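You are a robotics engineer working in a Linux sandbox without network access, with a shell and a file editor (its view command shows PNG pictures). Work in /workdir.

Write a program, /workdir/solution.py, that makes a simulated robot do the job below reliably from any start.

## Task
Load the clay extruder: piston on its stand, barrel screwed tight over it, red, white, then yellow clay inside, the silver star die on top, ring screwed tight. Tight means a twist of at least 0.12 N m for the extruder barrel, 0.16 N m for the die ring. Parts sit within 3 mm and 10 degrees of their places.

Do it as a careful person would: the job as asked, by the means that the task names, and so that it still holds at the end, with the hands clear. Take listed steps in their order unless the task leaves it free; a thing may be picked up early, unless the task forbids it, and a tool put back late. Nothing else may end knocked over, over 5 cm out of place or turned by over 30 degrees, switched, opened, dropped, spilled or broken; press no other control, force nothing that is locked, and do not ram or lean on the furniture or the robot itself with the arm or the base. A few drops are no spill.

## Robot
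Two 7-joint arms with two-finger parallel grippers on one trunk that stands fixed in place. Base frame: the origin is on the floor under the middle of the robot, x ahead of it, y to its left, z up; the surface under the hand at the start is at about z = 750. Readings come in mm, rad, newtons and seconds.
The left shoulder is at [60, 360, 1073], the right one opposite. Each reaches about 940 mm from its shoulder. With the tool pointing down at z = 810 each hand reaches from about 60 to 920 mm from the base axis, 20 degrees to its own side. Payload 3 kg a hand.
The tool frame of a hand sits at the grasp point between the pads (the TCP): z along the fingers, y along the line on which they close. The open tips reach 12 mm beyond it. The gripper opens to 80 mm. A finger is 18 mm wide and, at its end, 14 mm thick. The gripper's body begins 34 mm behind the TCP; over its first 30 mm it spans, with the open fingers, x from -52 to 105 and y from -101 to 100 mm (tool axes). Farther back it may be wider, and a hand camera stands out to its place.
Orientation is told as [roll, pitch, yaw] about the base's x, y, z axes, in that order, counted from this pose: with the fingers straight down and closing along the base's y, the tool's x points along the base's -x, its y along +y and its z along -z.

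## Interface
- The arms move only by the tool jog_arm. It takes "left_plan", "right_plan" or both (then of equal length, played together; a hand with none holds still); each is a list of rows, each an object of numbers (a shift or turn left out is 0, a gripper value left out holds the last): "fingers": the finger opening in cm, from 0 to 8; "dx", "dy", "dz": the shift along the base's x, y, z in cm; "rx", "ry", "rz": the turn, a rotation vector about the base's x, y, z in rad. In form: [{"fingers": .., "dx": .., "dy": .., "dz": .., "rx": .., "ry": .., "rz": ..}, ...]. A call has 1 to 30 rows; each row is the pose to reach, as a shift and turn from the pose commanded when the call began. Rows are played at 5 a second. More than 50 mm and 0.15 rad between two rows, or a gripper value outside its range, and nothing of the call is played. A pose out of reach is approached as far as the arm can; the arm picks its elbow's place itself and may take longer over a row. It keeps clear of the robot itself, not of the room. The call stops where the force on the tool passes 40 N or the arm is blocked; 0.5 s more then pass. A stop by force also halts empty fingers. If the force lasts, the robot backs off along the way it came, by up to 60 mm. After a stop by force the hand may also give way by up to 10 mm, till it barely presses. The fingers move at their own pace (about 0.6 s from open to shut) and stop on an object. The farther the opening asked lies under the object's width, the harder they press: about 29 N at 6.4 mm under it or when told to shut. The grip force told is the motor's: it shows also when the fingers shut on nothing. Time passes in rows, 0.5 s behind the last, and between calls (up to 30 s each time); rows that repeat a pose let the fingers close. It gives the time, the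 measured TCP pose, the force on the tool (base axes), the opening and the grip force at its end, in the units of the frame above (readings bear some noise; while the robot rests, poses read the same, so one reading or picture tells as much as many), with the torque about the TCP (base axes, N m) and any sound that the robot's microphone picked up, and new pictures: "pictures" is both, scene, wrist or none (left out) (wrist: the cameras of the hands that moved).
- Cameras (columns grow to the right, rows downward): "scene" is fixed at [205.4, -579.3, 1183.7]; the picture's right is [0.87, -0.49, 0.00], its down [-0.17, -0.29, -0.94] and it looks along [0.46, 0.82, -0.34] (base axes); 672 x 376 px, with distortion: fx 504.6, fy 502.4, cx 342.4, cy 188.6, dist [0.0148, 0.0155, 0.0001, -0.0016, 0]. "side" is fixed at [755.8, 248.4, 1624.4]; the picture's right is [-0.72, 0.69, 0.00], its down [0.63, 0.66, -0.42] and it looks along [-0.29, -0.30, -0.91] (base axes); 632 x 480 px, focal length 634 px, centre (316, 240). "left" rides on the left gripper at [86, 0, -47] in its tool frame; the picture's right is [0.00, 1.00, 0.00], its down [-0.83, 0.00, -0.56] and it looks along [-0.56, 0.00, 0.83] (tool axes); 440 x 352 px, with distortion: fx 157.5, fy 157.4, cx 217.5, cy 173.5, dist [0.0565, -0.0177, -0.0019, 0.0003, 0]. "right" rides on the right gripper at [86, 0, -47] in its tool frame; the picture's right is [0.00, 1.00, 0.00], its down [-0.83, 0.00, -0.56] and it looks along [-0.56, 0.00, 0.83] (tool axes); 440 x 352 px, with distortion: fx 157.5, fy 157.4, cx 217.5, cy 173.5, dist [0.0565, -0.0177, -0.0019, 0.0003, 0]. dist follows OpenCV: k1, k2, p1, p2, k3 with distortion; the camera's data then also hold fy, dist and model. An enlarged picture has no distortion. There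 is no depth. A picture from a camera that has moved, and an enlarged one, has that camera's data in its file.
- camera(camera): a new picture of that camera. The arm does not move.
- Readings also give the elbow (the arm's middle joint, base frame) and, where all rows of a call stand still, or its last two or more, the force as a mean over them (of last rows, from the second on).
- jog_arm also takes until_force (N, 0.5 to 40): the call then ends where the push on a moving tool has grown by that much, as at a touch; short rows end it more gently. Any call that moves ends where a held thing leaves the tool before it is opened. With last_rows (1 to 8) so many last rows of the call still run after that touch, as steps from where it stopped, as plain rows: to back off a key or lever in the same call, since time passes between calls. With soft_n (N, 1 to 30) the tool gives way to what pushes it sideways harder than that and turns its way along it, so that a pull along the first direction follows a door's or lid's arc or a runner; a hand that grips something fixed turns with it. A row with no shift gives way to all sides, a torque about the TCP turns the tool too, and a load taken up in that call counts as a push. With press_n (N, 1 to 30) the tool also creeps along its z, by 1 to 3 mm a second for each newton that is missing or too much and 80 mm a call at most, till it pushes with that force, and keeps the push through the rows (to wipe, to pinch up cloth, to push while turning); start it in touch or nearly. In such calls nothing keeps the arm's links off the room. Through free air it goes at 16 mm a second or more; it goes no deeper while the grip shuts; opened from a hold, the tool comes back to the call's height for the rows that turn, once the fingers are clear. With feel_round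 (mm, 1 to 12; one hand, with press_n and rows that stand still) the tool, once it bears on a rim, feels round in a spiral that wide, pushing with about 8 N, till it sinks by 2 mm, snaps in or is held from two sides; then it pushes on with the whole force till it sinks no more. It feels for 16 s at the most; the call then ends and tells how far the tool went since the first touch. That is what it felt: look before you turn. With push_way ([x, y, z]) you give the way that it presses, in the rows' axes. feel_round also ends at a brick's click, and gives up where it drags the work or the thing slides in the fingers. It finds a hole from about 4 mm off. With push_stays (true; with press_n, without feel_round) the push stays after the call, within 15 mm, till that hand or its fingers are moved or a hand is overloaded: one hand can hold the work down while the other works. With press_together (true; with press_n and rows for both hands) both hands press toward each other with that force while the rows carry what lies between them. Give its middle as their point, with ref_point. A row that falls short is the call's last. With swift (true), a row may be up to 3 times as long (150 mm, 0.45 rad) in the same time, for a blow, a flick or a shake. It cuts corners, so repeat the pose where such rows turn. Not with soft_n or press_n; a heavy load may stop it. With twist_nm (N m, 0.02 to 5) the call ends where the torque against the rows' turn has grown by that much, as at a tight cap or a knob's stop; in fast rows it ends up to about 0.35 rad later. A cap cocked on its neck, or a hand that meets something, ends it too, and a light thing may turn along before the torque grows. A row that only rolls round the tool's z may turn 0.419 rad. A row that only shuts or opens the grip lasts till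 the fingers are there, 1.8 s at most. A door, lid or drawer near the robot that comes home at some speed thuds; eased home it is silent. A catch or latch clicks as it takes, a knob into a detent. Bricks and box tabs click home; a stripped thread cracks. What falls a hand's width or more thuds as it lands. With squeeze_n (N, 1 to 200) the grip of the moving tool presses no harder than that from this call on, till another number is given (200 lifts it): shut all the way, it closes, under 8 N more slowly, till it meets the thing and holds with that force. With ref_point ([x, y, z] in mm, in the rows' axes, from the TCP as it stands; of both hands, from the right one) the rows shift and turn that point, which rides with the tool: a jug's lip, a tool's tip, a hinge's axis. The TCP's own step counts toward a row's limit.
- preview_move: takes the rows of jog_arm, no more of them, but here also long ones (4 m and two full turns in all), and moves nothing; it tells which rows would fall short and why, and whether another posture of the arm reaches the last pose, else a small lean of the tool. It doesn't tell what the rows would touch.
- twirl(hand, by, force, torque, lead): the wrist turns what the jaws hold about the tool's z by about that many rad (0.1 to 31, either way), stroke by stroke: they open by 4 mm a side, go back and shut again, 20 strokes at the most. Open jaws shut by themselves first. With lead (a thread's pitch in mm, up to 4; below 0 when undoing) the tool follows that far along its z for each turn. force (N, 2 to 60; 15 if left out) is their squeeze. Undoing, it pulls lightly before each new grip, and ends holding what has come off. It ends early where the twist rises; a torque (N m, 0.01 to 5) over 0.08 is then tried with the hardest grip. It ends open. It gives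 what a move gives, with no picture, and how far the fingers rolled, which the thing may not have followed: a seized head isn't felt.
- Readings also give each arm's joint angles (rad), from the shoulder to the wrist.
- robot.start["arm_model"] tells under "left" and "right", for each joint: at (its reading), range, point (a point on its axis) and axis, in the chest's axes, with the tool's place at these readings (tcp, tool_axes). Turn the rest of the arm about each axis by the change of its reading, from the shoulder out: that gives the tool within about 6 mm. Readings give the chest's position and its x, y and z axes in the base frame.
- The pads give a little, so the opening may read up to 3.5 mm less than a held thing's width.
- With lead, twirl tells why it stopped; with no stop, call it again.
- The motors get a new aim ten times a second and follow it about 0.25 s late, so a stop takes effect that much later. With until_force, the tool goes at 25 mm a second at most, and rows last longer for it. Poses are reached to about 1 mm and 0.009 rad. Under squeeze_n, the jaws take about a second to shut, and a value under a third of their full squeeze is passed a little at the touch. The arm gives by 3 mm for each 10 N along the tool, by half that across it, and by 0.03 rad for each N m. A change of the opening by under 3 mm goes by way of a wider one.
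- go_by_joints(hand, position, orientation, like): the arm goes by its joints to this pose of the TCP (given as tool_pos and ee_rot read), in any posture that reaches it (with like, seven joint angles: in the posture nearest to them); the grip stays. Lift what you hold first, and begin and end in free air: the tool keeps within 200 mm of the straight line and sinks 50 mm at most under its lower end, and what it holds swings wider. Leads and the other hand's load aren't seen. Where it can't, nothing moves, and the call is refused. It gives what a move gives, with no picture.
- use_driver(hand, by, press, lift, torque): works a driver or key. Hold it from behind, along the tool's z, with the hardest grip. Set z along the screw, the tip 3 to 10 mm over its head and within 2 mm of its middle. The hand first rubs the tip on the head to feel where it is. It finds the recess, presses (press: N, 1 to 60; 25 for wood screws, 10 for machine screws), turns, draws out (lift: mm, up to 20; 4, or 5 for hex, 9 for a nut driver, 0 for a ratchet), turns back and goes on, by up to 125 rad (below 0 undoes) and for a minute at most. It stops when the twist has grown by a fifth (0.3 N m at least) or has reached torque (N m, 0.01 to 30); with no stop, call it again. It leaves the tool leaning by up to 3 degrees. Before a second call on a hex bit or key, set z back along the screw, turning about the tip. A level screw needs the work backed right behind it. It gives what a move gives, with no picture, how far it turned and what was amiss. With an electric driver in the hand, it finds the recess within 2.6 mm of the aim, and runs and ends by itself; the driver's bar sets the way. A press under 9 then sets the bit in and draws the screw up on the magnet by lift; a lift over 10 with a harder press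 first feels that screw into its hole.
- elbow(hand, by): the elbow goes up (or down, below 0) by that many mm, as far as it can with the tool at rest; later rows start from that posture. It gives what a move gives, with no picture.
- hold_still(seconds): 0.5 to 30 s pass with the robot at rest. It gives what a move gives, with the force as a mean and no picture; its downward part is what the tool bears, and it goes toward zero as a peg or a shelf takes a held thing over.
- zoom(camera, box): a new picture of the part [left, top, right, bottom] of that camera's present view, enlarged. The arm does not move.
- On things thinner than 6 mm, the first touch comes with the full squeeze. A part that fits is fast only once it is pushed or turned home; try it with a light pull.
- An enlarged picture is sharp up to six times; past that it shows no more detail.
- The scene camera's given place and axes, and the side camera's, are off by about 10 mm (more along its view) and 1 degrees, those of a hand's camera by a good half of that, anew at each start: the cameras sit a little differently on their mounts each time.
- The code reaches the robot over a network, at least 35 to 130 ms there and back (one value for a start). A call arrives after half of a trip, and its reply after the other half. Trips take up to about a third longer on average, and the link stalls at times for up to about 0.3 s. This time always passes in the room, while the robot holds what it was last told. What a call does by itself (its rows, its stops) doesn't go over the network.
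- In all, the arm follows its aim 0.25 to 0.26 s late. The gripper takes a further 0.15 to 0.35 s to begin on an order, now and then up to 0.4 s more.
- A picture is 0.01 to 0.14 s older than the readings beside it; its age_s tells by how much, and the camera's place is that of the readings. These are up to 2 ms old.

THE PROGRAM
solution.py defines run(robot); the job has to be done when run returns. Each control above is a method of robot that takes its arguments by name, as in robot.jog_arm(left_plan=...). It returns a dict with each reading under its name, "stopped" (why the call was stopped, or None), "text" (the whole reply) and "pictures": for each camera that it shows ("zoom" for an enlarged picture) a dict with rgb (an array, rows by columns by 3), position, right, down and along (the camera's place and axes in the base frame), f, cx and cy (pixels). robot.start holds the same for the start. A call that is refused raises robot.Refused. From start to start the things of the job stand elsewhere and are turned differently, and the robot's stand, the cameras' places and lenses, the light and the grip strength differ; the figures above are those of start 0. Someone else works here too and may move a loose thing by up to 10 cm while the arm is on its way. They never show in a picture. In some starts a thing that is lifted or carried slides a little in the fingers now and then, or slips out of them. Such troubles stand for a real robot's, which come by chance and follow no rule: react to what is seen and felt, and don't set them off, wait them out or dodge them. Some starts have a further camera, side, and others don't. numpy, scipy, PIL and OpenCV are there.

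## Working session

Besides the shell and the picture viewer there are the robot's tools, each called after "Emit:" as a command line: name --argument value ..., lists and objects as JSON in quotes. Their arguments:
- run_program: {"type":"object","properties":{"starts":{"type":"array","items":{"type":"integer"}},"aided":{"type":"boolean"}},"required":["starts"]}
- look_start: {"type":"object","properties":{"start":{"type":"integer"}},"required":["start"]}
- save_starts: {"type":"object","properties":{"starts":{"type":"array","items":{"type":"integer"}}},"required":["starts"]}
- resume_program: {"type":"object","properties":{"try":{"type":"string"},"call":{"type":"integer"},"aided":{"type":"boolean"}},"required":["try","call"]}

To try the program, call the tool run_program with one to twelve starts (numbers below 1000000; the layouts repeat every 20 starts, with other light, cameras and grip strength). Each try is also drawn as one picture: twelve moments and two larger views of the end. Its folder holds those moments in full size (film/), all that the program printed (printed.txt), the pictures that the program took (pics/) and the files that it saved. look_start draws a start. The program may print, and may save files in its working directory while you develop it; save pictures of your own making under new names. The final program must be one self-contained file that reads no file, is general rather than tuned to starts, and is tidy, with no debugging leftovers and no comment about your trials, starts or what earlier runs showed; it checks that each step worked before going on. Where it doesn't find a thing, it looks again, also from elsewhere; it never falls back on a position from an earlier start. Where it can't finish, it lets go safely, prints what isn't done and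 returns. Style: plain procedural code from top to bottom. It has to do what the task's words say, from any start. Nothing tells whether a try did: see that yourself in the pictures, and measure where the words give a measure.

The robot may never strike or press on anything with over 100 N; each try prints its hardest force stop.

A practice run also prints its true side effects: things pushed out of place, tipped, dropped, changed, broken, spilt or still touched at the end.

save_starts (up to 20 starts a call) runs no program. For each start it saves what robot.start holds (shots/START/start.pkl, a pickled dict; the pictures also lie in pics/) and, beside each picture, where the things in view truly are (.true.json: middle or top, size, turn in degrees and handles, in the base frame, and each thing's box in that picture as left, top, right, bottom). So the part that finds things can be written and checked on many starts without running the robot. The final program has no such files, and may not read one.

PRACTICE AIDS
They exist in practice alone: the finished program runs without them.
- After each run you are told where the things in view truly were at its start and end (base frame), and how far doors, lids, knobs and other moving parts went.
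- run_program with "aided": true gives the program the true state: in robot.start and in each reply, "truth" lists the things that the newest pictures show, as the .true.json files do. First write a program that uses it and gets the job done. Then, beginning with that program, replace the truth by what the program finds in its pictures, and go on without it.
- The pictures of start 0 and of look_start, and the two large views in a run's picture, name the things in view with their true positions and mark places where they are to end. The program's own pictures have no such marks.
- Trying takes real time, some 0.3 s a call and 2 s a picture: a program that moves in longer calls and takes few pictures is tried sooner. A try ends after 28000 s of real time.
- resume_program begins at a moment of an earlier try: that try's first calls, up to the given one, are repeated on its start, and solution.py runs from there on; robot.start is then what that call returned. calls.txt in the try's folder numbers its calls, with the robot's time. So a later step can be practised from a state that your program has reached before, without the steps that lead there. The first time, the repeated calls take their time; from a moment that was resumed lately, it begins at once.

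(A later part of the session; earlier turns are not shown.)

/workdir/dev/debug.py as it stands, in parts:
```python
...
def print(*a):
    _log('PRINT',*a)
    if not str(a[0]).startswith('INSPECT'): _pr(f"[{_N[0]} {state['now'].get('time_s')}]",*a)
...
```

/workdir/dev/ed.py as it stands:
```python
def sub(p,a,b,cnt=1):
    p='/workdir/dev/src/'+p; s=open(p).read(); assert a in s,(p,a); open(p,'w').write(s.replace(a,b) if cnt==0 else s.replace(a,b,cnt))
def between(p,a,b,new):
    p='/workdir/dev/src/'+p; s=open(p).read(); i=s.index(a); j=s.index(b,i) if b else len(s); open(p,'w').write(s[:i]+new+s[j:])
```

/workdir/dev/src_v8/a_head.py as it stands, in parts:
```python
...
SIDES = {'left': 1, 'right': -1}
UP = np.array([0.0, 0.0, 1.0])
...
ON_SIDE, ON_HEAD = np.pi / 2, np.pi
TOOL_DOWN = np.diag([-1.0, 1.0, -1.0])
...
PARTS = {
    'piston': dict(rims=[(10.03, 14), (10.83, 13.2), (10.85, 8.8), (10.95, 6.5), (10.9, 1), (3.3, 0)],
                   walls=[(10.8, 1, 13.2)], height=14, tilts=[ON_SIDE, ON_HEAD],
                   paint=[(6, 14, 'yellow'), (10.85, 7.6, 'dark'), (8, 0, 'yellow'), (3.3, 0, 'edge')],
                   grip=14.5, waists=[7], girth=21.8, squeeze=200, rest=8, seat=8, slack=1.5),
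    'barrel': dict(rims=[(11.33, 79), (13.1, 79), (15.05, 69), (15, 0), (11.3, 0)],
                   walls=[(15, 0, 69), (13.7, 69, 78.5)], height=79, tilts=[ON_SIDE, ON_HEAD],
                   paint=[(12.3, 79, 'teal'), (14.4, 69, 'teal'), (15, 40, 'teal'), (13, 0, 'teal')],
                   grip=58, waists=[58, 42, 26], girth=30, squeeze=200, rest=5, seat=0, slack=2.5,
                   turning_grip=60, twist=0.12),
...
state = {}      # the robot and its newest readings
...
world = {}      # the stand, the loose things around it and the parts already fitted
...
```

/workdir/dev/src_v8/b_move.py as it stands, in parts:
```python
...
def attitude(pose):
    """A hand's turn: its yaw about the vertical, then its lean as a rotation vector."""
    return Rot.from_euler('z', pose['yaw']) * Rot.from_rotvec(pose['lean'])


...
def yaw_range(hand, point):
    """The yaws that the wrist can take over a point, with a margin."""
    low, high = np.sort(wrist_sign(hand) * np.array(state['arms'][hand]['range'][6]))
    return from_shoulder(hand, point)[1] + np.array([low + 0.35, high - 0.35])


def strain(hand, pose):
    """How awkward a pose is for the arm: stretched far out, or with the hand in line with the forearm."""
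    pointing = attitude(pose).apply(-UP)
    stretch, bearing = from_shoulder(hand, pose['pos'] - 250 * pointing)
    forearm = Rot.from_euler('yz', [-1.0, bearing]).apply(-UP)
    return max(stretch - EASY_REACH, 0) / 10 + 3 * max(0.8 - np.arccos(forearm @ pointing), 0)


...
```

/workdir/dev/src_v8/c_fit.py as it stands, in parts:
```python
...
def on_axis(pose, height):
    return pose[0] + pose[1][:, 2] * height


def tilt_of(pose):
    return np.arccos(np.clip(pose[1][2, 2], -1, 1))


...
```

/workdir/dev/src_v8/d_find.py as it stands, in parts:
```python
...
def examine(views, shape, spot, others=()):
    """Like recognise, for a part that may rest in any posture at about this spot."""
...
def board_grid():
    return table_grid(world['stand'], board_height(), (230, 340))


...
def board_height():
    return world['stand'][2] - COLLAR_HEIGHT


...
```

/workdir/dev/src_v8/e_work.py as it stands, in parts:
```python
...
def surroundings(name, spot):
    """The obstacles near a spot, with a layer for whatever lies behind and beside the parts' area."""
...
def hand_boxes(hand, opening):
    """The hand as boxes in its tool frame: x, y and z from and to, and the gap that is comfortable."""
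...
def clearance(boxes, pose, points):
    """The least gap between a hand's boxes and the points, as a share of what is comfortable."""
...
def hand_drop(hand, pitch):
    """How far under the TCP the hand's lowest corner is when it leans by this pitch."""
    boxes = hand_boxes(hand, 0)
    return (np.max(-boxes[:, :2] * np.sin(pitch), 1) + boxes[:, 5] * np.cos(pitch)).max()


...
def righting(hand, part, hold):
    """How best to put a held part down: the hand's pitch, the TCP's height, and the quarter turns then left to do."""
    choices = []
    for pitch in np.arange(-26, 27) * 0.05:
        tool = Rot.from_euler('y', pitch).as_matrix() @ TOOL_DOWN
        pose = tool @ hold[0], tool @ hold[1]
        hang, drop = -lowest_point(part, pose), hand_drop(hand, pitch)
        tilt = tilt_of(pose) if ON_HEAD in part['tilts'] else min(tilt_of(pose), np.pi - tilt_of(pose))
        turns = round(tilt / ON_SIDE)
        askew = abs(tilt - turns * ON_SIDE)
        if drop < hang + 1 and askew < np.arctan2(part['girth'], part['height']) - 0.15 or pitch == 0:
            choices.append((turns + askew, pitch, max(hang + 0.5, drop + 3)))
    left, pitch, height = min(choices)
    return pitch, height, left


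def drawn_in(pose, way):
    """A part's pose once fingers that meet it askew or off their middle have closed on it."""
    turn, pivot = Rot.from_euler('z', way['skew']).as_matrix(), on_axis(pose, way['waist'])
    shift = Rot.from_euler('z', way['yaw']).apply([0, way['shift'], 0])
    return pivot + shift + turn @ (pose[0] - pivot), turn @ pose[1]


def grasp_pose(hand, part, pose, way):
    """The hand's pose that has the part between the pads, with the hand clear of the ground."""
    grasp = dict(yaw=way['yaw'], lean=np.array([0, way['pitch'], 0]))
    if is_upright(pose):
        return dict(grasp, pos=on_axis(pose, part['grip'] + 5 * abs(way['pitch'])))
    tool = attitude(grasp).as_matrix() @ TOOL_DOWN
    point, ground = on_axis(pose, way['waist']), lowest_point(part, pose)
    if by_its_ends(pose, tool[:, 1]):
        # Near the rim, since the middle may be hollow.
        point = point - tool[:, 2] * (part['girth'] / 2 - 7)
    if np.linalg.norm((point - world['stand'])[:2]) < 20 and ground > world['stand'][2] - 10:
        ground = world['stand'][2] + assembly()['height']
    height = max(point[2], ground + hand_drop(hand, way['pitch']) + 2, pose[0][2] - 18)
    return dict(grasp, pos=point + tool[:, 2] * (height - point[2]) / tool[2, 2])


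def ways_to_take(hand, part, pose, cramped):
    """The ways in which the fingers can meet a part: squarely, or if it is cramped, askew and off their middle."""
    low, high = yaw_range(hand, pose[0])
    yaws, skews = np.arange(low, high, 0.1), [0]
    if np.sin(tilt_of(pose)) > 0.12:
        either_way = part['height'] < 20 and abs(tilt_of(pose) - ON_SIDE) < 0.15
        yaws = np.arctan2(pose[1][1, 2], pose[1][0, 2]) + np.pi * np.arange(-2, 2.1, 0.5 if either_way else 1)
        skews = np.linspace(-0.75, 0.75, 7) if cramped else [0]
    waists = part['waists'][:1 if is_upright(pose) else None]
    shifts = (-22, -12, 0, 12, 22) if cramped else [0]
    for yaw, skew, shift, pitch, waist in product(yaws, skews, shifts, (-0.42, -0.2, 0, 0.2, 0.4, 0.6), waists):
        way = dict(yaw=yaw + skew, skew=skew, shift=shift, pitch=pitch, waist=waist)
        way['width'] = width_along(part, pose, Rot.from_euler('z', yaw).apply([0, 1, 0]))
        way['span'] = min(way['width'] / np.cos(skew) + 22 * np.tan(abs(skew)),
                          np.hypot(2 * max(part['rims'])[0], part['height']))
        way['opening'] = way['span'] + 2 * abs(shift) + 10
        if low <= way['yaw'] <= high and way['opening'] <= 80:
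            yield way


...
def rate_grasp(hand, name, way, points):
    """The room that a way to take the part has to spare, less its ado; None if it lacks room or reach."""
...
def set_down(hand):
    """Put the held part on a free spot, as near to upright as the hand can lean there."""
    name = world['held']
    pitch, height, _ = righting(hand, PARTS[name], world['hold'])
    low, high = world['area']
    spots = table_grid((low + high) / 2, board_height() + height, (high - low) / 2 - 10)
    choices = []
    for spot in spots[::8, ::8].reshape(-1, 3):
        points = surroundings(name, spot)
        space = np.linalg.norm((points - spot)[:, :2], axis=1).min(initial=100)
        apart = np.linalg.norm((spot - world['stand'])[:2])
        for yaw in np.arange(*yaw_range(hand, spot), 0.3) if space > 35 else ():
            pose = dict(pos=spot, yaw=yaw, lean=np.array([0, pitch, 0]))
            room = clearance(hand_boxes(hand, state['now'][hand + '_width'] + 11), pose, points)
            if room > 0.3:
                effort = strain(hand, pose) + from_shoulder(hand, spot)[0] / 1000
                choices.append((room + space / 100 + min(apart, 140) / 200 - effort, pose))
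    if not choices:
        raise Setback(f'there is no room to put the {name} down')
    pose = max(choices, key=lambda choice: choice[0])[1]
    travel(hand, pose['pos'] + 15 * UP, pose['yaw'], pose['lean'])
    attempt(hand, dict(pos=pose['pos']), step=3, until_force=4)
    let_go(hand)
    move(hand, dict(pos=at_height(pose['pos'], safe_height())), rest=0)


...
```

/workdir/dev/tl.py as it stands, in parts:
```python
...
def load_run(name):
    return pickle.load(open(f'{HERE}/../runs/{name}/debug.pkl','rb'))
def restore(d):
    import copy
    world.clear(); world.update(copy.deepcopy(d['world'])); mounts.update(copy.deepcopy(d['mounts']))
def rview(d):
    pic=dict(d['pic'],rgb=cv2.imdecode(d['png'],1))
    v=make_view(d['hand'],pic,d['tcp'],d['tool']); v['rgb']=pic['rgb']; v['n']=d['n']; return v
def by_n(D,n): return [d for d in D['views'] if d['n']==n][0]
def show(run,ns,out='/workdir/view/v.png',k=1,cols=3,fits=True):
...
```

```bash
cd /workdir/dev; awk '/DROP row 5/{f=1} f&&/STUDY|examine|SEAT|fit|PRINT/{print substr($0,1,200)}' ../runs/037_start227/log.txt | head -20; python3 - <<'E'
from tl import *
D=load_run('037_start227')
ds=[d for d in D['views'] if d['n']>94][:6]
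print([ (d['n'],d['where']) for d in ds]); print([t for t in ds[0]['truth'] if 'barrel' in t['name']])
show('037_start227',[d['n'] for d in ds],'/workdir/view/perched.png',1,3)
E
```

```text
PRINT Setback with the barrel: DROP row 5 at [2.0, -0.0, 101.0]
     fit [97, 99] height_over_seat<height_over_seat<take_stock at [712.75  16.18 845.28] d [12.43 -3.93  0.71] tilt [-3.34  5.97] q 0.17
     SEAT barrel None
     examine [97, 99] at [707.39   7.31 858.12] axis [ 0. -0.  1.] q 0.38
     fit [101] confirm_stand<take_stock<_run0 at [730.67   1.75 847.06] d [ 30.35 -18.37   2.48] tilt [-0. -0.] q 0.31
     fit [101] confirm_stand<take_stock<_run0 at [730.16   3.46 846.17] d [-0.52  1.71 -0.88] tilt [ 0. -0.] q 0.35
     fit [104] confirm_stand<find_stand<take_stock at [695.43  -6.57 843.87] d [-16.57  -8.57  -0.71] tilt [ 0. -0.] q 0.23
     fit [104] confirm_stand<find_stand<take_stock at [692.89 -14.02 844.11] d [-2.54 -7.45  0.24] tilt [ 0. -0.] q 0.27
     fit [107] confirm_stand<find_stand<take_stock at [710.5  -16.44 844.28] d [ 14.5  -26.44  -0.3 ] tilt [-0.  0.] q 0.31
     fit [107] confirm_stand<find_stand<take_stock at [710.48 -15.17 844.83] d [-0.02  1.26  0.55] tilt [-0. -0.] q 0.31
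     fit [109] confirm_stand<find_stand<take_stock at [738.2   61.71 844.18] d [16.2  13.71 -0.4 ] tilt [-0.  0.] q 0.29
     fit [109] confirm_stand<find_stand<take_stock at [737.88  61.78 843.91] d [-0.31  0.07 -0.28] tilt [-0.  0.] q 0.29
     fit [113] confirm_stand<find_stand<take_stock at [709.12 -24.61 843.99] d [ 13.12 -48.61  -0.59] tilt [0. 0.] q 0.29
     fit [113] confirm_stand<find_stand<take_stock at [709.55 -27.8  843.68] d [ 0.43 -3.19 -0.31] tilt [0. 0.] q 0.32
     fit [119] confirm_stand<find_stand<take_stock at [709.17 -19.23 844.28] d [ 13.17 -33.23  -0.3 ] tilt [0. 0.] q 0.31
     fit [119] confirm_stand<find_stand<take_stock at [709.19 -19.29 843.91] d [ 0.02 -0.05 -0.37] tilt [0. 0.] q 0.3
     fit [123] confirm_stand<find_stand<take_stock at [710.04 -26.84 845.92] d [ 14.04 -52.84   1.34] tilt [0. 0.] q 0.26
     fit [123] confirm_stand<find_stand<take_stock at [710.79 -31.18 846.35] d [ 0.75 -4.34  0.43] tilt [ 0. -0.] q 0.33
     fit [126] confirm_stand<find_stand<take_stock at [705.05  14.81 844.64] d [-28.95  22.81   0.06] tilt [0. 0.] q 0.26
     fit [126] confirm_stand<find_stand<take_stock at [705.65  16.58 843.83] d [ 0.6   1.77 -0.81] tilt [ 0. -0.] q 0.36
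[(97, 'look<look_at_top<take_stock'), (99, 'look<look_at_top<take_stock'), (101, 'look<confirm_stand<take_stock'), (102, 'look<find_stand<take_stock'), (104, 'look<confirm_stand<find_stand'), (105, 'look<find_stand<take_stock')]
[{'name': 'extruder barrel', 'centre': [704.0, 13.0, 897.0], 'size': [30.0, 30.0, 79.0], 'yaw': 33.0, 'tilt': 12, 'foot_top_z': [855.0, 939.0]}]
```

View /workdir/view/perched.png

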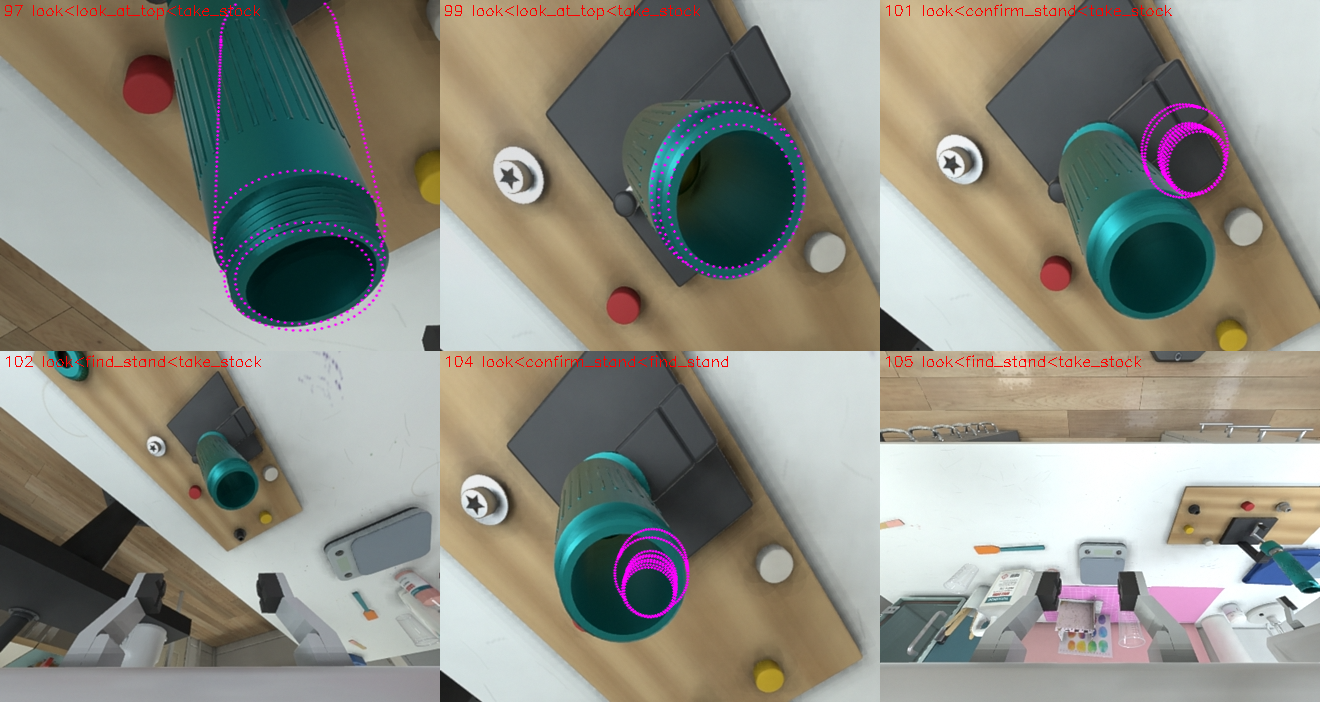

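```bash
cd /workdir/dev; python3 - <<'E'
from ed import *
sub('a_head.py',"height=79, tilts=[ON_SIDE, ON_HEAD]","height=79, tilts=[0.25, ON_SIDE, ON_HEAD]")
E
grep -E "STUDY|PLAN|PRINT|identify" ../runs/037_start220/log.txt | cut -c1-330 | head -30;  python3 - <<'E'
from tl import *
D=load_run('037_start227')
ds=[by_n(D,n) for n in (97,99)]; restore(ds[0]); views=[rview(d) for d in ds]
q,p=examine(views,PARTS['barrel'],world['stand']+UP*18); print(q,on_axis(p,39.5),np.degrees(tilt_of(p)))
E
```

```text
     identify {'piston': ([741.1, 104.7, 759.6], 1.0), 'barrel': ([597.8, 31.9, 759.6], 1.0), 'red clay': ([602.0, 108.7, 759.6], 1.0), 'white clay': ([595.3, -111.3, 759.6], 1.0), 'yellow clay': ([664.1, 181.6, 759.6], 1.0), 'star die': ([700.3, -138.4, 759.6], 1.0), 'ring': ([599.3, 187.5, 759.6], 1.0), 'square die': ([636.5, 
     PLAN piston left {'yaw': -1.56, 'skew': 0.0, 'shift': 0.0, 'pitch': 0.0, 'waist': 7.0, 'width': 21.8, 'span': 21.8, 'opening': 31.8} tilt 0.0 cpu 0.9
PRINT Setback with the piston: DROP row 4 at [15.0, 34.0, 65.0]
     identify {'piston': ([728.9, 134.2, 759.6], 1.0), 'barrel': ([598.1, 31.4, 759.6], 1.0), 'red clay': ([602.4, 108.0, 759.6], 1.0), 'white clay': ([595.5, -111.4, 759.6], 1.0), 'yellow clay': ([664.0, 181.8, 759.6], 1.0), 'star die': ([700.2, -138.5, 759.6], 1.0), 'ring': ([599.3, 187.8, 759.6], 1.0), 'square die': ([636.5, 
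     STUDY piston [729. 134. 760.] -> (array([729.2, 134.2, 765.3]), array([-0.01,  0.02, -1.  ]))
     identify {'barrel': ([598.1, 31.4, 759.6], 1.0), 'red clay': ([602.4, 108.0, 759.6], 1.0), 'white clay': ([595.5, -111.4, 759.6], 1.0), 'yellow clay': ([664.0, 181.8, 759.6], 1.0), 'star die': ([700.2, -138.5, 759.6], 1.0), 'ring': ([599.3, 187.8, 759.6], 1.0), 'square die': ([636.5, -148.4, 759.6], 1.0)}
     PLAN piston left {'yaw': -2.22, 'skew': 0.0, 'shift': 0.0, 'pitch': -0.2, 'waist': 7.0, 'width': 21.9, 'span': 21.9, 'opening': 31.9} tilt 3.12 cpu 2.2
     identify {'piston': ([640.1, -13.2, 759.6], 1.0), 'barrel': ([598.1, 31.7, 759.6], 1.0), 'red clay': ([602.4, 108.3, 759.6], 1.0), 'white clay': ([595.6, -111.0, 759.6], 1.0), 'yellow clay': ([664.0, 182.0, 759.6], 1.0), 'star die': ([700.3, -138.0, 759.6], 1.0), 'ring': ([599.2, 187.8, 759.6], 1.0), 'square die': ([636.8, 
     STUDY piston [640. -13. 760.] -> (array([638. , -11.7, 767.2]), array([-0.01, -0.03, -1.  ]))
     identify {'barrel': ([598.1, 31.7, 759.6], 1.0), 'red clay': ([602.4, 108.3, 759.6], 1.0), 'white clay': ([595.6, -111.0, 759.6], 1.0), 'yellow clay': ([664.0, 182.0, 759.6], 1.0), 'star die': ([700.3, -138.0, 759.6], 1.0), 'ring': ([599.2, 187.8, 759.6], 1.0), 'square die': ([636.8, -148.1, 759.6], 1.0)}
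     PLAN piston right {'yaw': 3.02, 'skew': 0.0, 'shift': 0.0, 'pitch': 0.0, 'waist': 7.0, 'width': 21.9, 'span': 21.9, 'opening': 31.9} tilt 3.11 cpu 0.9
     identify {'piston': ([613.6, -47.3, 759.6], 1.0), 'barrel': ([598.0, 31.2, 759.6], 1.0), 'red clay': ([602.2, 107.7, 759.6], 1.0), 'white clay': ([595.4, -111.6, 759.6], 1.0), 'yellow clay': ([664.4, 181.6, 759.6], 1.0), 'star die': ([700.2, -138.7, 759.6], 1.0), 'ring': ([599.5, 187.8, 759.6], 1.0), 'square die': ([636.4, 
     STUDY piston [614. -47. 760.] -> (array([612. , -45.3, 767.2]), array([ 0.02, -0.04, -1.  ]))
     identify {'barrel': ([598.0, 31.2, 759.6], 1.0), 'red clay': ([602.2, 107.7, 759.6], 1.0), 'white clay': ([595.4, -111.6, 759.6], 1.0), 'yellow clay': ([664.4, 181.6, 759.6], 1.0), 'star die': ([700.2, -138.7, 759.6], 1.0), 'ring': ([599.5, 187.8, 759.6], 1.0), 'square die': ([636.4, -148.6, 759.6], 1.0)}
     PLAN piston right {'yaw': 1.39, 'skew': 0.0, 'shift': 0.0, 'pitch': -0.42, 'waist': 7.0, 'width': 21.9, 'span': 21.9, 'opening': 31.9} tilt 3.1 cpu 2.7
     identify {'piston': ([619.4, -55.7, 759.6], 1.0), 'barrel': ([597.9, 31.3, 759.6], 1.0), 'red clay': ([602.1, 107.7, 759.6], 1.0), 'white clay': ([595.5, -111.5, 759.6], 1.0), 'yellow clay': ([665.0, 181.0, 759.6], 1.0), 'star die': ([700.4, -138.5, 759.6], 1.0), 'ring': ([599.3, 187.6, 759.6], 1.0), 'square die': ([636.5, 
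     STUDY piston [619. -56. 760.] -> (array([616.2, -52.2, 771.3]), array([-0.59,  0.8 ,  0.03]))
     identify {'barrel': ([597.9, 31.3, 759.6], 1.0), 'red clay': ([602.1, 107.7, 759.6], 1.0), 'white clay': ([595.5, -111.5, 759.6], 1.0), 'yellow clay': ([665.0, 181.0, 759.6], 1.0), 'star die': ([700.4, -138.5, 759.6], 1.0), 'ring': ([599.3, 187.6, 759.6], 1.0), 'square die': ([636.5, -148.5, 759.6], 1.0)}
     PLAN piston left {'yaw': 0.63, 'skew': 0.0, 'shift': 0.0, 'pitch': -0.42, 'waist': 7.0, 'width': 14.0, 'span': 14.0, 'opening': 24.0} tilt 1.54 cpu 0.1
     identify {'piston': ([627.6, -17.1, 759.6], 1.0), 'barrel': ([598.0, 31.1, 759.6], 1.0), 'red clay': ([602.2, 107.5, 759.6], 1.0), 'white clay': ([595.3, -111.8, 759.6], 1.0), 'yellow clay': ([663.7, 181.8, 759.6], 1.0), 'star die': ([700.2, -138.9, 759.6], 1.0), 'ring': ([599.0, 187.7, 759.6], 1.0), 'square die': ([636.4, 
     STUDY piston [628. -17. 760.] -> (array([627.4, -18.4, 770.9]), array([ 0.69, -0.73, -0.  ]))
     identify {'barrel': ([598.0, 31.1, 759.6], 1.0), 'red clay': ([602.2, 107.5, 759.6], 1.0), 'white clay': ([595.3, -111.8, 759.6], 1.0), 'yellow clay': ([663.7, 181.8, 759.6], 1.0), 'star die': ([700.2, -138.9, 759.6], 1.0), 'ring': ([599.0, 187.7, 759.6], 1.0), 'square die': ([636.4, -148.8, 759.6], 1.0)}
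     PLAN piston left {'yaw': -2.14, 'skew': 0.25, 'shift': 0.0, 'pitch': 0.6, 'waist': 7.0, 'width': 14.0, 'span': 20.07, 'opening': 30.07} tilt 1.57 cpu 2.3
     identify {'piston': ([636.0, -9.3, 759.6], 1.0), 'barrel': ([598.2, 31.4, 759.6], 1.0), 'red clay': ([602.6, 107.9, 759.6], 1.0), 'white clay': ([595.7, -111.5, 759.6], 1.0), 'yellow clay': ([664.1, 181.4, 759.6], 1.0), 'star die': ([700.5, -138.6, 759.6], 1.0), 'ring': ([599.2, 187.5, 759.6], 1.0), 'square die': ([636.9, -
     STUDY piston [636.  -9. 760.] -> (array([636.6,  -9.9, 771. ]), array([ 0.68, -0.73, -0.01]))
     identify {'barrel': ([598.2, 31.4, 759.6], 1.0), 'red clay': ([602.6, 107.9, 759.6], 1.0), 'white clay': ([595.7, -111.5, 759.6], 1.0), 'yellow clay': ([664.1, 181.4, 759.6], 1.0), 'star die': ([700.5, -138.6, 759.6], 1.0), 'ring': ([599.2, 187.5, 759.6], 1.0), 'square die': ([636.9, -148.6, 759.6], 1.0)}
PRINT Setback with the piston: no hand can get at the piston
     identify {'piston': ([635.7, -8.5, 759.6], 1.0), 'barrel': ([597.9, 31.5, 759.6], 1.0), 'red clay': ([602.1, 108.1, 759.6], 1.0), 'white clay': ([595.5, -111.4, 759.6], 1.0), 'yellow clay': ([664.2, 182.1, 759.6], 1.0), 'star die': ([700.4, -138.4, 759.6], 1.0), 'ring': ([599.4, 188.0, 759.6], 1.0), 'square die': ([636.8, -
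     STUDY piston [636.  -8. 760.] -> (array([636.5, -10.3, 771.3]), array([ 0.68, -0.73, -0.01]))
     identify {'barrel': ([597.9, 31.5, 759.6], 1.0), 'red clay': ([602.1, 108.1, 759.6], 1.0), 'white clay': ([595.5, -111.4, 759.6], 1.0), 'yellow clay': ([664.2, 182.1, 759.6], 1.0), 'star die': ([700.4, -138.4, 759.6], 1.0), 'ring': ([599.4, 188.0, 759.6], 1.0), 'square die': ([636.8, -148.4, 759.6], 1.0)}
0.6463275354856854 [703.93  13.41 898.15] 12.499286015435851
```

View /workdir/runs/037_start220/film.png

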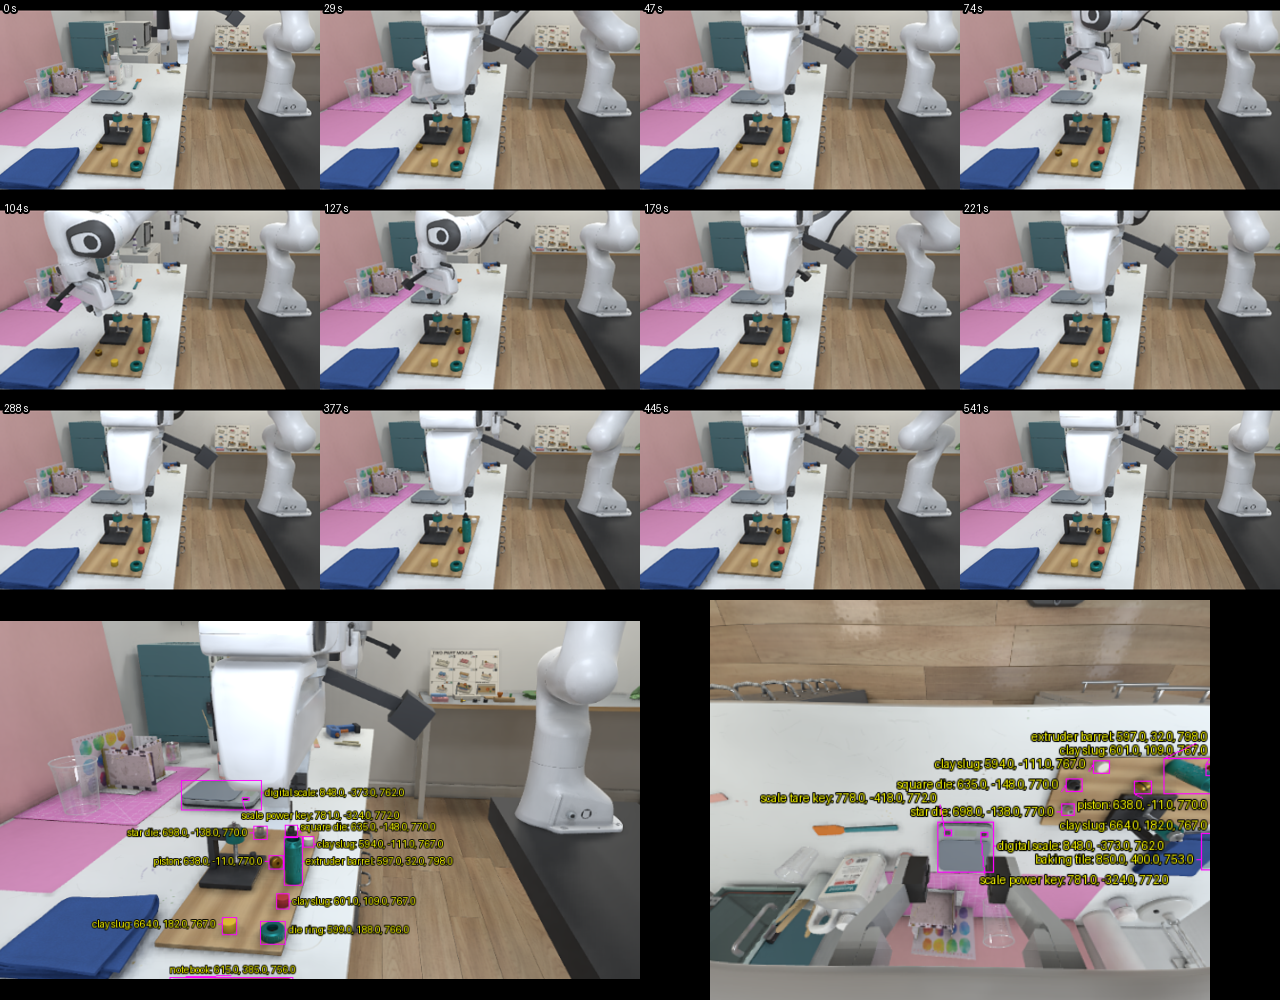

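```bash
cd /workdir/dev; cat > t31.py <<'E'
from tl import *
run,name=sys.argv[1],sys.argv[2]
D=load_run(run); state.update(D['snap']['piston']['state'])
ds=[d for d in D['views'] if 'check_neighbours' in d['where'] or 'look_at_top<take_stock' in d['where']]
last=None
for d in ds:
    restore(d)
    if name not in world['loose'] or name in world['fitted']: continue
    pose=world['loose'][name]
    if last is not None and np.linalg.norm(pose[0]-last)<2: continue
    last=pose[0]; part=PARTS[name]; world['tried']=[]
    print(d['n'],on_axis(pose,part['height']/2)-world['stand'],pose[1][:,2])
    points=surroundings(name,on_axis(pose,part['height']/2)); best={}
    for hand in SIDES:
        for way in ways_to_take(hand,part,pose,False):
            r=rate_grasp(hand,name,way,points)
            if r is not None and r>best.get((hand,way['pitch']),(-99,))[0]:
                g=grasp_pose(hand,part,pose,way); tool=attitude(g).as_matrix()@TOOL_DOWN
                best[hand,way['pitch']]=(r,way['yaw'],clearance(hand_boxes(hand,way['opening']),g,points),strain(hand,g),*righting(hand,part,((pose[0]-g['pos'])@tool,tool.T@pose[1])))
    for k,v in sorted(best.items(),key=lambda kv:-kv[1][0])[:7]: print('    ',k,np.array(v))
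E
python3 t31.py 037_start220 piston
```

```text
34 [ 41.13  84.68 -78.  ] [ 0. -0.  1.]
     ('left', 0) [ 0.19 -1.56  0.94  0.    0.   15.5   0.  ]
     ('left', -0.2) [-0.13 -2.06  1.    0.   -0.2  17.14  0.  ]
     ('left', -0.42) [-0.58 -1.66  1.    0.   -0.4  18.21  0.02]
     ('left', 0.2) [-0.85 -2.26  0.28  0.    0.2  17.14  0.  ]
     ('left', 0.6) [-1.14  1.34  0.9   0.    0.6  18.68  0.  ]
     ('left', 0.4) [-1.36  0.84  0.26  0.    0.4  18.21  0.  ]
     ('right', 0.2) [-5.55 -1.13  0.11  4.33  0.2  17.14  0.  ]
63 [ 29.47 114.2  -79.33] [-0.01  0.02 -1.  ]
     ('left', -0.2) [-1.89 -2.22  1.    0.    0.9  22.    1.46]
     ('left', 0.6) [-2.06  1.18  0.86  0.   -0.55 25.08  1.4 ]
     ('left', -0.42) [-2.18 -0.92  0.68  0.26  0.9  22.    1.23]
     ('left', 0.4) [-2.21  0.88  1.    0.   -0.55 25.08  1.61]
     ('left', 0) [-2.27 -2.22  1.    0.    0.85 18.67  1.71]
     ('left', 0.2) [-2.74 -2.22  1.    0.    0.2  17.14  2.02]
     ('right', 0.6) [-2.77  2.81  0.19  0.   -0.55 25.08  1.41]
105 [-61.76 -31.8  -77.45] [-0.01 -0.03 -1.  ]
     ('right', 0) [-3.12  3.02  0.17  0.    0.85 18.67  1.73]
     ('left', 0) [-3.14 -3.27  0.17  0.    0.85 18.67  1.73]
136 [-87.84 -65.37 -77.45] [ 0.02 -0.04 -1.  ]
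     ('right', -0.42) [-1.5   1.39  0.99  0.    0.9  22.    1.22]
     ('left', -0.42) [-1.62  1.07  1.    0.    0.9  22.    1.23]
     ('right', 0.6) [-1.81 -1.21  1.    0.   -0.55 25.08  1.38]
     ('right', -0.2) [-1.87  1.69  1.    0.    0.85 18.84  1.48]
     ('left', 0.6) [-1.94 -2.63  0.88  0.   -0.55 25.08  1.42]
     ('left', -0.2) [-2.03  1.07  1.    0.    0.85 18.85  1.5 ]
     ('left', 0.4) [-2.08 -2.03  1.    0.   -0.55 25.08  1.59]
166 [-83.7  -72.08 -73.32] [-0.59  0.8   0.03]
     ('left', 0.4) [-1.49 -2.51  0.74  0.   -0.5  19.04  1.02]
     ('left', -0.42) [-1.49  0.63  0.8   0.    0.85 18.67  1.01]
     ('left', 0.6) [-1.6  -2.51  0.63  0.   -0.5  19.04  1.01]
     ('right', -0.2) [-2.02  0.63  0.19  0.    0.8  18.52  1.01]
     ('right', -0.42) [-2.03  0.63  0.8   0.64  0.85 18.67  1.01]
     ('right', 0.4) [-2.05  3.78  0.74  0.58 -0.5  19.04  1.02]
     ('left', -0.2) [-2.12  0.63  0.19  0.    0.8  18.52  1.01]
195 [-72.54 -38.31 -73.75] [ 0.69 -0.73 -0.  ]
216 [-63.54 -29.98 -73.64] [ 0.68 -0.73 -0.01]
```

```bash
cd /workdir/dev; cat > t32.py <<'E'
from tl import *
D=load_run('037_start225'); state.update(D['snap']['piston']['state']); name='ring'; part=PARTS[name]
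d=[d for d in D['views'] if 'look_at_top<take_stock' in d['where']][-1]; restore(d); world['tried']=[]
pose=world['loose'][name]; print(pose[0]-world['stand'],pose[1][:,2],world['turn'])
points=surroundings(name,on_axis(pose,7))
for pitch in (0.4,0.6,0.8,0.95):
  for back in (0,6,10):
    best=(-9,)
    for hand in SIDES:
        for yaw in np.arange(*yaw_range(hand,pose[0]),0.1):
            for shift in (-15,-8,0,8,15):
                way=dict(yaw=yaw,skew=0,shift=shift,pitch=pitch,waist=7)
                g=grasp_pose(hand,part,drawn_in(pose,way),way); g['pos']=g['pos']+Rot.from_euler('z',yaw).apply([back,0,0])
                best=max(best,(round(clearance(hand_boxes(hand,45.4+2*abs(shift)),g,points),2),hand,round(yaw,1),shift,round(strain(hand,g),1)))
    print(pitch,back,best)
E
python3 t32.py
```

```text
[-18.79  29.69 -72.83] [-0.  0.  1.] 0.0
0.4 0 (np.float64(0.01), 'right', np.float64(1.6), 15, np.float64(1.7))
0.4 6 (np.float64(0.2), 'right', np.float64(1.5), 15, np.float64(3.0))
0.4 10 (np.float64(0.2), 'right', np.float64(1.5), 15, np.float64(3.3))
0.6 0 (np.float64(0.01), 'right', np.float64(1.6), 15, np.float64(4.6))
0.6 6 (np.float64(0.28), 'right', np.float64(1.4), 15, np.float64(7.2))
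0.6 10 (np.float64(0.37), 'right', np.float64(1.4), 15, np.float64(7.5))
0.8 0 (np.float64(0.13), 'right', np.float64(1.5), 15, np.float64(8.6))
0.8 6 (np.float64(0.37), 'right', np.float64(1.4), 15, np.float64(10.3))
0.8 10 (np.float64(0.43), 'right', np.float64(1.3), 15, np.float64(11.8))
0.95 0 (np.float64(0.08), 'right', np.float64(1.6), 15, np.float64(9.0))
0.95 6 (np.float64(0.27), 'right', np.float64(1.5), 15, np.float64(10.9))
0.95 10 (np.float64(0.47), 'right', np.float64(1.4), 15, np.float64(12.6))
```

```bash
cd /workdir/dev; awk '/DROP row 5/{f=1} /====== red/{f=0} f&&/STUDY|examine|PLAN|PRINT|pick [LR]/{print substr($0,1,230)}' ../runs/037_start226/log.txt | head -24; python3 - <<'E'
from tl import *
D=load_run('037_start226')
for d in D['views']:
    if 84<d['n']<150 and d['truth']:
        t=[t for t in d['truth'] if 'barrel' in t['name']]
        if t: print(d['n'],d['where'][:30],t[0]['centre'],t[0].get('tilt'),t[0]['yaw'])
E
```

```text
PRINT Setback with the barrel: DROP row 5 at [0.0, -2.0, 102.0]
     examine [85, 87] at [ 748.52 -129.77  864.92] axis [-0.69  0.7  -0.17] q 0.06
     examine [98, 100, 102] at [691.54  16.52 837.31] axis [ 0.  0. -1.] q 0.93
     STUDY barrel [693.  16. 758.] -> (array([691.6,  16.7, 797.8]), array([ 0.,  0., -1.]))
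     PLAN barrel right {'yaw': -0.29, 'skew': 0.0, 'shift': 0.0, 'pitch': -0.42, 'waist': 58.0, 'width': 30.1, 'span': 30.1, 'opening': 40.1} tilt 3.14 cpu 8.6
106 182.5 call<approach<pick R 4   pos [674.3, 22.8, 864.3] rot [0.007, -0.419, -0.293] F [-0.6, 0.1, 0.7] M [0.02, 0.02, -0.02] w 40.0 0.1 j [0.8, 0.7, -0.3, 1.7, -0.3, 0.5, 1.2] 
PRINT Setback with the barrel: the fingers are 0.0 mm apart
     examine [111, 113] at [715.4  -77.35 888.36] axis [-0.13  0.89 -0.44] q 0.07
     examine [124, 126, 128] at [708.1   -0.6  836.68] axis [ 0.  0. -1.] q 0.89
     STUDY barrel [710.  -1. 758.] -> (array([708.2,  -0.5, 797.2]), array([ 0.,  0., -1.]))
     PLAN barrel right {'yaw': -0.82, 'skew': 0.0, 'shift': 0.0, 'pitch': -0.42, 'waist': 58.0, 'width': 30.1, 'span': 30.1, 'opening': 40.1} tilt 3.14 cpu 5.9
131 242.4 call<approach<pick R 4   pos [696.1, 12.6, 865.0] rot [-0.004, -0.422, -0.818] F [0.0, 0.0, 1.0] M [-0.01, -0.02, -0.04] w 39.9 0.0 j [0.7, 0.8, -0.2, 1.4, -0.4, 0.9, 1.7] 
PRINT Setback with the barrel: the fingers are 0.0 mm apart
     examine [137, 139] at [ 747.23 -130.66  868.27] axis [-0.67  0.71 -0.21] q 0.06
     examine [150, 152, 154] at [822.83 -38.53 764.18] axis [-0.39  0.92 -0.  ] q 0.72
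     STUDY barrel [784.  20. 758.] -> (array([807.6,  -2.1, 764. ]), array([-0.39,  0.92, -0.  ]))
     PLAN barrel left {'yaw': -1.18, 'skew': 0.0, 'shift': 0.0, 'pitch': -0.2, 'waist': 58.0, 'width': 30.1, 'span': 30.1, 'opening': 40.1} tilt 1.58 cpu 0.1
156 293.5 call<approach<pick L 5   pos [800.3, 15.8, 856.8] rot [-0.004, -0.197, -1.175] F [-0.5, -0.1, -0.9] M [0.0, -0.02, 0.02] w 40.3 0.0 j [0.2, 1.1, 0.4, 0.9, -0.2, 1.0, -0.7] 
157 296.8 call<approach<pick L 14  {'until_force': 6} pos [799.3, 15.7, 792.5] rot [-0.004, -0.197, -1.175] F [0.5, -0.3, -0.7] M [0.0, -0.01, 0.01] w 40.3 0.1 j [0.2, 1.3, 0.3, 0.9, -0.2, 0.9, -0.7] 
     examine [167, 169] at [662.77 -67.8  836.39] axis [0.25 0.76 0.6 ] q 0.06
     examine [180, 182, 184] at [676.68  36.31 757.53] axis [-0. -0.  1.] q 0.88
     STUDY barrel [677.  36. 758.] -> (array([676.7,  36.3, 797. ]), array([-0., -0.,  1.]))
     PLAN barrel right {'yaw': 2.74, 'skew': 0.0, 'shift': 0.0, 'pitch': 0.0, 'waist': 58.0, 'width': 30.0, 'span': 30.0, 'opening': 40.0} tilt 0.0 cpu 1.1
187 368.2 call<approach<pick R 4   pos [676.9, 37.5, 864.9] rot [-0.002, 0.007, 2.742] F [0.3, 0.3, -0.1] M [0.0, 0.02, -0.05] w 40.0 0.0 j [0.4, 0.8, 0.3, 1.4, -0.3, 1.0, -2.0] 
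85 look<look_at_top<take_stock [691.0, 16.0, 798.0] 180 -24.0
87 look<look_at_top<take_stock [691.0, 16.0, 798.0] 180 -24.0
89 look<confirm_stand<take_stock [691.0, 16.0, 798.0] 180 -24.0
91 look<survey<search [691.0, 16.0, 798.0] 180 -24.0
92 look<survey<search [691.0, 16.0, 798.0] 180 -24.0
95 look<survey<search [691.0, 16.0, 798.0] 180 -24.0
96 look<survey<search [691.0, 16.0, 798.0] 180 -24.0
98 look<study<study [691.0, 16.0, 798.0] 180 -24.0
100 look<study<study [691.0, 16.0, 798.0] 180 -24.0
102 look<study<study [691.0, 16.0, 798.0] 180 -24.0
105 look<check_neighbours<approach [691.0, 16.0, 798.0] 180 -24.0
111 look<look_at_top<take_stock [708.0, 0.0, 798.0] 180 88.0
113 look<look_at_top<take_stock [708.0, 0.0, 798.0] 180 88.0
115 look<confirm_stand<take_stock [708.0, 0.0, 798.0] 180 88.0
117 look<survey<search [708.0, 0.0, 798.0] 180 88.0
118 look<survey<search [708.0, 0.0, 798.0] 180 88.0
121 look<survey<search [708.0, 0.0, 798.0] 180 88.0
122 look<survey<search [708.0, 0.0, 798.0] 180 88.0
124 look<study<study [708.0, 0.0, 798.0] 180 88.0
126 look<study<study [708.0, 0.0, 798.0] 180 88.0
128 look<study<study [708.0, 0.0, 798.0] 180 88.0
137 look<look_at_top<take_stock [807.0, -2.0, 765.0] 90 23.0
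139 look<look_at_top<take_stock [807.0, -2.0, 765.0] 90 23.0
141 look<confirm_stand<take_stock [807.0, -2.0, 765.0] 90 23.0
143 look<survey<search [807.0, -2.0, 765.0] 90 23.0
144 look<survey<search [807.0, -2.0, 765.0] 90 23.0
147 look<survey<search [807.0, -2.0, 765.0] 90 23.0
148 look<survey<search [807.0, -2.0, 765.0] 90 23.0
```

```bash
cd /workdir/dev; python3 - <<'E'
from ed import *
sub('a_head.py',"waists=[58, 42, 26]","waists=[58, 40, 22]")
sub('e_work.py',"height = max(point[2], ground + hand_drop(hand, way['pitch']) + 2, pose[0][2] - 18)","height = max(point[2], ground + hand_drop(hand, way['pitch']) + 2)")
sub('e_work.py','''        return dict(grasp, pos=on_axis(pose, part['grip'] + 5 * abs(way['pitch'])))
''','''        back = Rot.from_euler('z', way['yaw']).apply([way['back'], 0, 0])
        return dict(grasp, pos=on_axis(pose, part['grip'] + 5 * abs(way['pitch'])) + back)
''')
sub('e_work.py',"shift=shift, pitch=pitch, waist=waist)","shift=shift, pitch=pitch, waist=waist, back=13 * pitch * cramped)")
between('e_work.py',"        askew = abs(tilt - turns * ON_SIDE)","    left, pitch, height = min(choices)",
'''        askew, toppling = abs(tilt - turns * ON_SIDE), np.arctan2(part['girth'], part['height'])
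        if drop < hang + 1 and askew < abs(turns % 2 * ON_SIDE - toppling) - 0.13:
            choices.append((turns + askew + 0.05 * abs(pitch), pitch, max(hang + 0.5, drop + 3)))
        elif pitch == 0:
            choices.append((np.ceil(tilt / ON_SIDE) + askew, pitch, max(hang + 0.5, drop + 3)))
''')
sub('e_work.py','''        space = np.linalg.norm((points - spot)[:, :2], axis=1).min(initial=100)
        apart = np.linalg.norm((spot - world['stand'])[:2])
''','''        gaps = np.linalg.norm((points - spot)[:, :2], axis=1)
        space, elbow_room = gaps.min(initial=100), gaps[points[:, 2] > board_height() + 40].min(initial=110)
''')
sub('e_work.py',"choices.append((room + space / 100 + min(apart, 140) / 200 - effort, pose))","choices.append((room + space / 100 + elbow_room / 50 - effort, pose))")
sub('d_find.py',"(230, 340))","(230, 420))")
E
grep -n "def survey" -A52 src/d_find.py
```

```text
245:def survey(shift=(0, 0)):
246-    """Map the upright loose things from both sides of the stand. Returns the views and the sightings."""
247-    middle, views = under_stand(), []
248-    for hand in sorted(SIDES, key=lambda hand: abs(aims[hand]['pos'][1])):
249-        make_room(hand)
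250-        travel(hand, middle + [shift[0] - 50, (shift[1] + 125) * SIDES[hand], 235], 0.0)
251-        views += [look(hand, middle + [-25, across * SIDES[hand], 0], 280) for across in (150, -30)]
252-    sightings = sight(views, [name for name in THINGS if name not in world['fitted']])
253-    world['loose'], world['turn'] = identify(sightings), plate_turn(views)
254-    spots = [world['stand']] + [pose[0] for pose in world['loose'].values()]
255-    world.setdefault('area', (np.min(spots, 0)[:2], np.max(spots, 0)[:2]))
256-    return views, sightings
257-
258-
259-def likely_spots(views, name):
260-    """Where the part may lie: where it seems to stand, then where its colour shows and nothing else stands."""
261-    part, loose = PARTS[name], world['loose']
262-    responses = [likeness(view, part, min(part['height'], part['girth'])) for view in views]
263-    response = np.sqrt(np.maximum(*responses[:2]) * np.maximum(*responses[2:])) + 0.1 * np.max(responses, 0)
264-    known = [world['stand']] + [pose[0] for pose in loose.values()]
265-    spots = [spot for spot in peaks(response, board_grid(), 12, 0.002)
266-             if np.linalg.norm((known - spot)[:, :2], axis=1).min() > 18]
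267-    return [loose[other][0] for other in [name] if other in loose] + spots[:3] + [
268-        loose[other][0] for other in look_alikes(name) if other in loose]
269-
270-
271-def look_alikes(name):
272-    colour = THINGS[name]['paint'][0][2]
273-    return [other for other, shape in THINGS.items()
274-            if other != name and other not in world['fitted'] and shape['paint'][0][2] == colour]
275-
276-
277-def study(name, spot):
278-    """Look at a spot from three places, none of them behind the stand. Returns the part's pose if it is there."""
279-    hand, part = 'left' if spot[1] > world['stand'][1] else 'right', PARTS[name]
280-    make_room(hand)
281-    views = []
282-    for offset in ((-50, 0, 220), (40, 110 * SIDES[hand], 220), (86, 0, 220)):
283-        pos, yaw, lean = pose_for_view(hand, spot, offset, -1.75)
284-        pos[0] = min(pos[0], world['area'][1][0])
285-        travel(hand, within_reach(hand, pos), yaw, lean)
286-        views.append(look(hand, spot + 10 * UP, 110 + part['height']))
287-    score, pose = examine(views, part, spot, [stand_body()])
288-    middle = at_height(on_axis(pose, part['height'] / 2), lowest_point(part, pose))
289-    rivals = [recognise(views, THINGS[other], (middle, UPRIGHT), (20, 0, 0), [stand_body()])
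290-              for other in look_alikes(name)]
291-    overlapping = [rival for rival, (foot, _) in rivals if np.linalg.norm(foot - middle) < 18]
292-    return pose if score > max([0.45, *overlapping]) else None
293-
294-
295-def search(name):
296-    """Find a part wherever and however it lies, looking from more places while it is missing."""
297-    for shift in ((0, 0), (-70, 90), (50, -70)):
```

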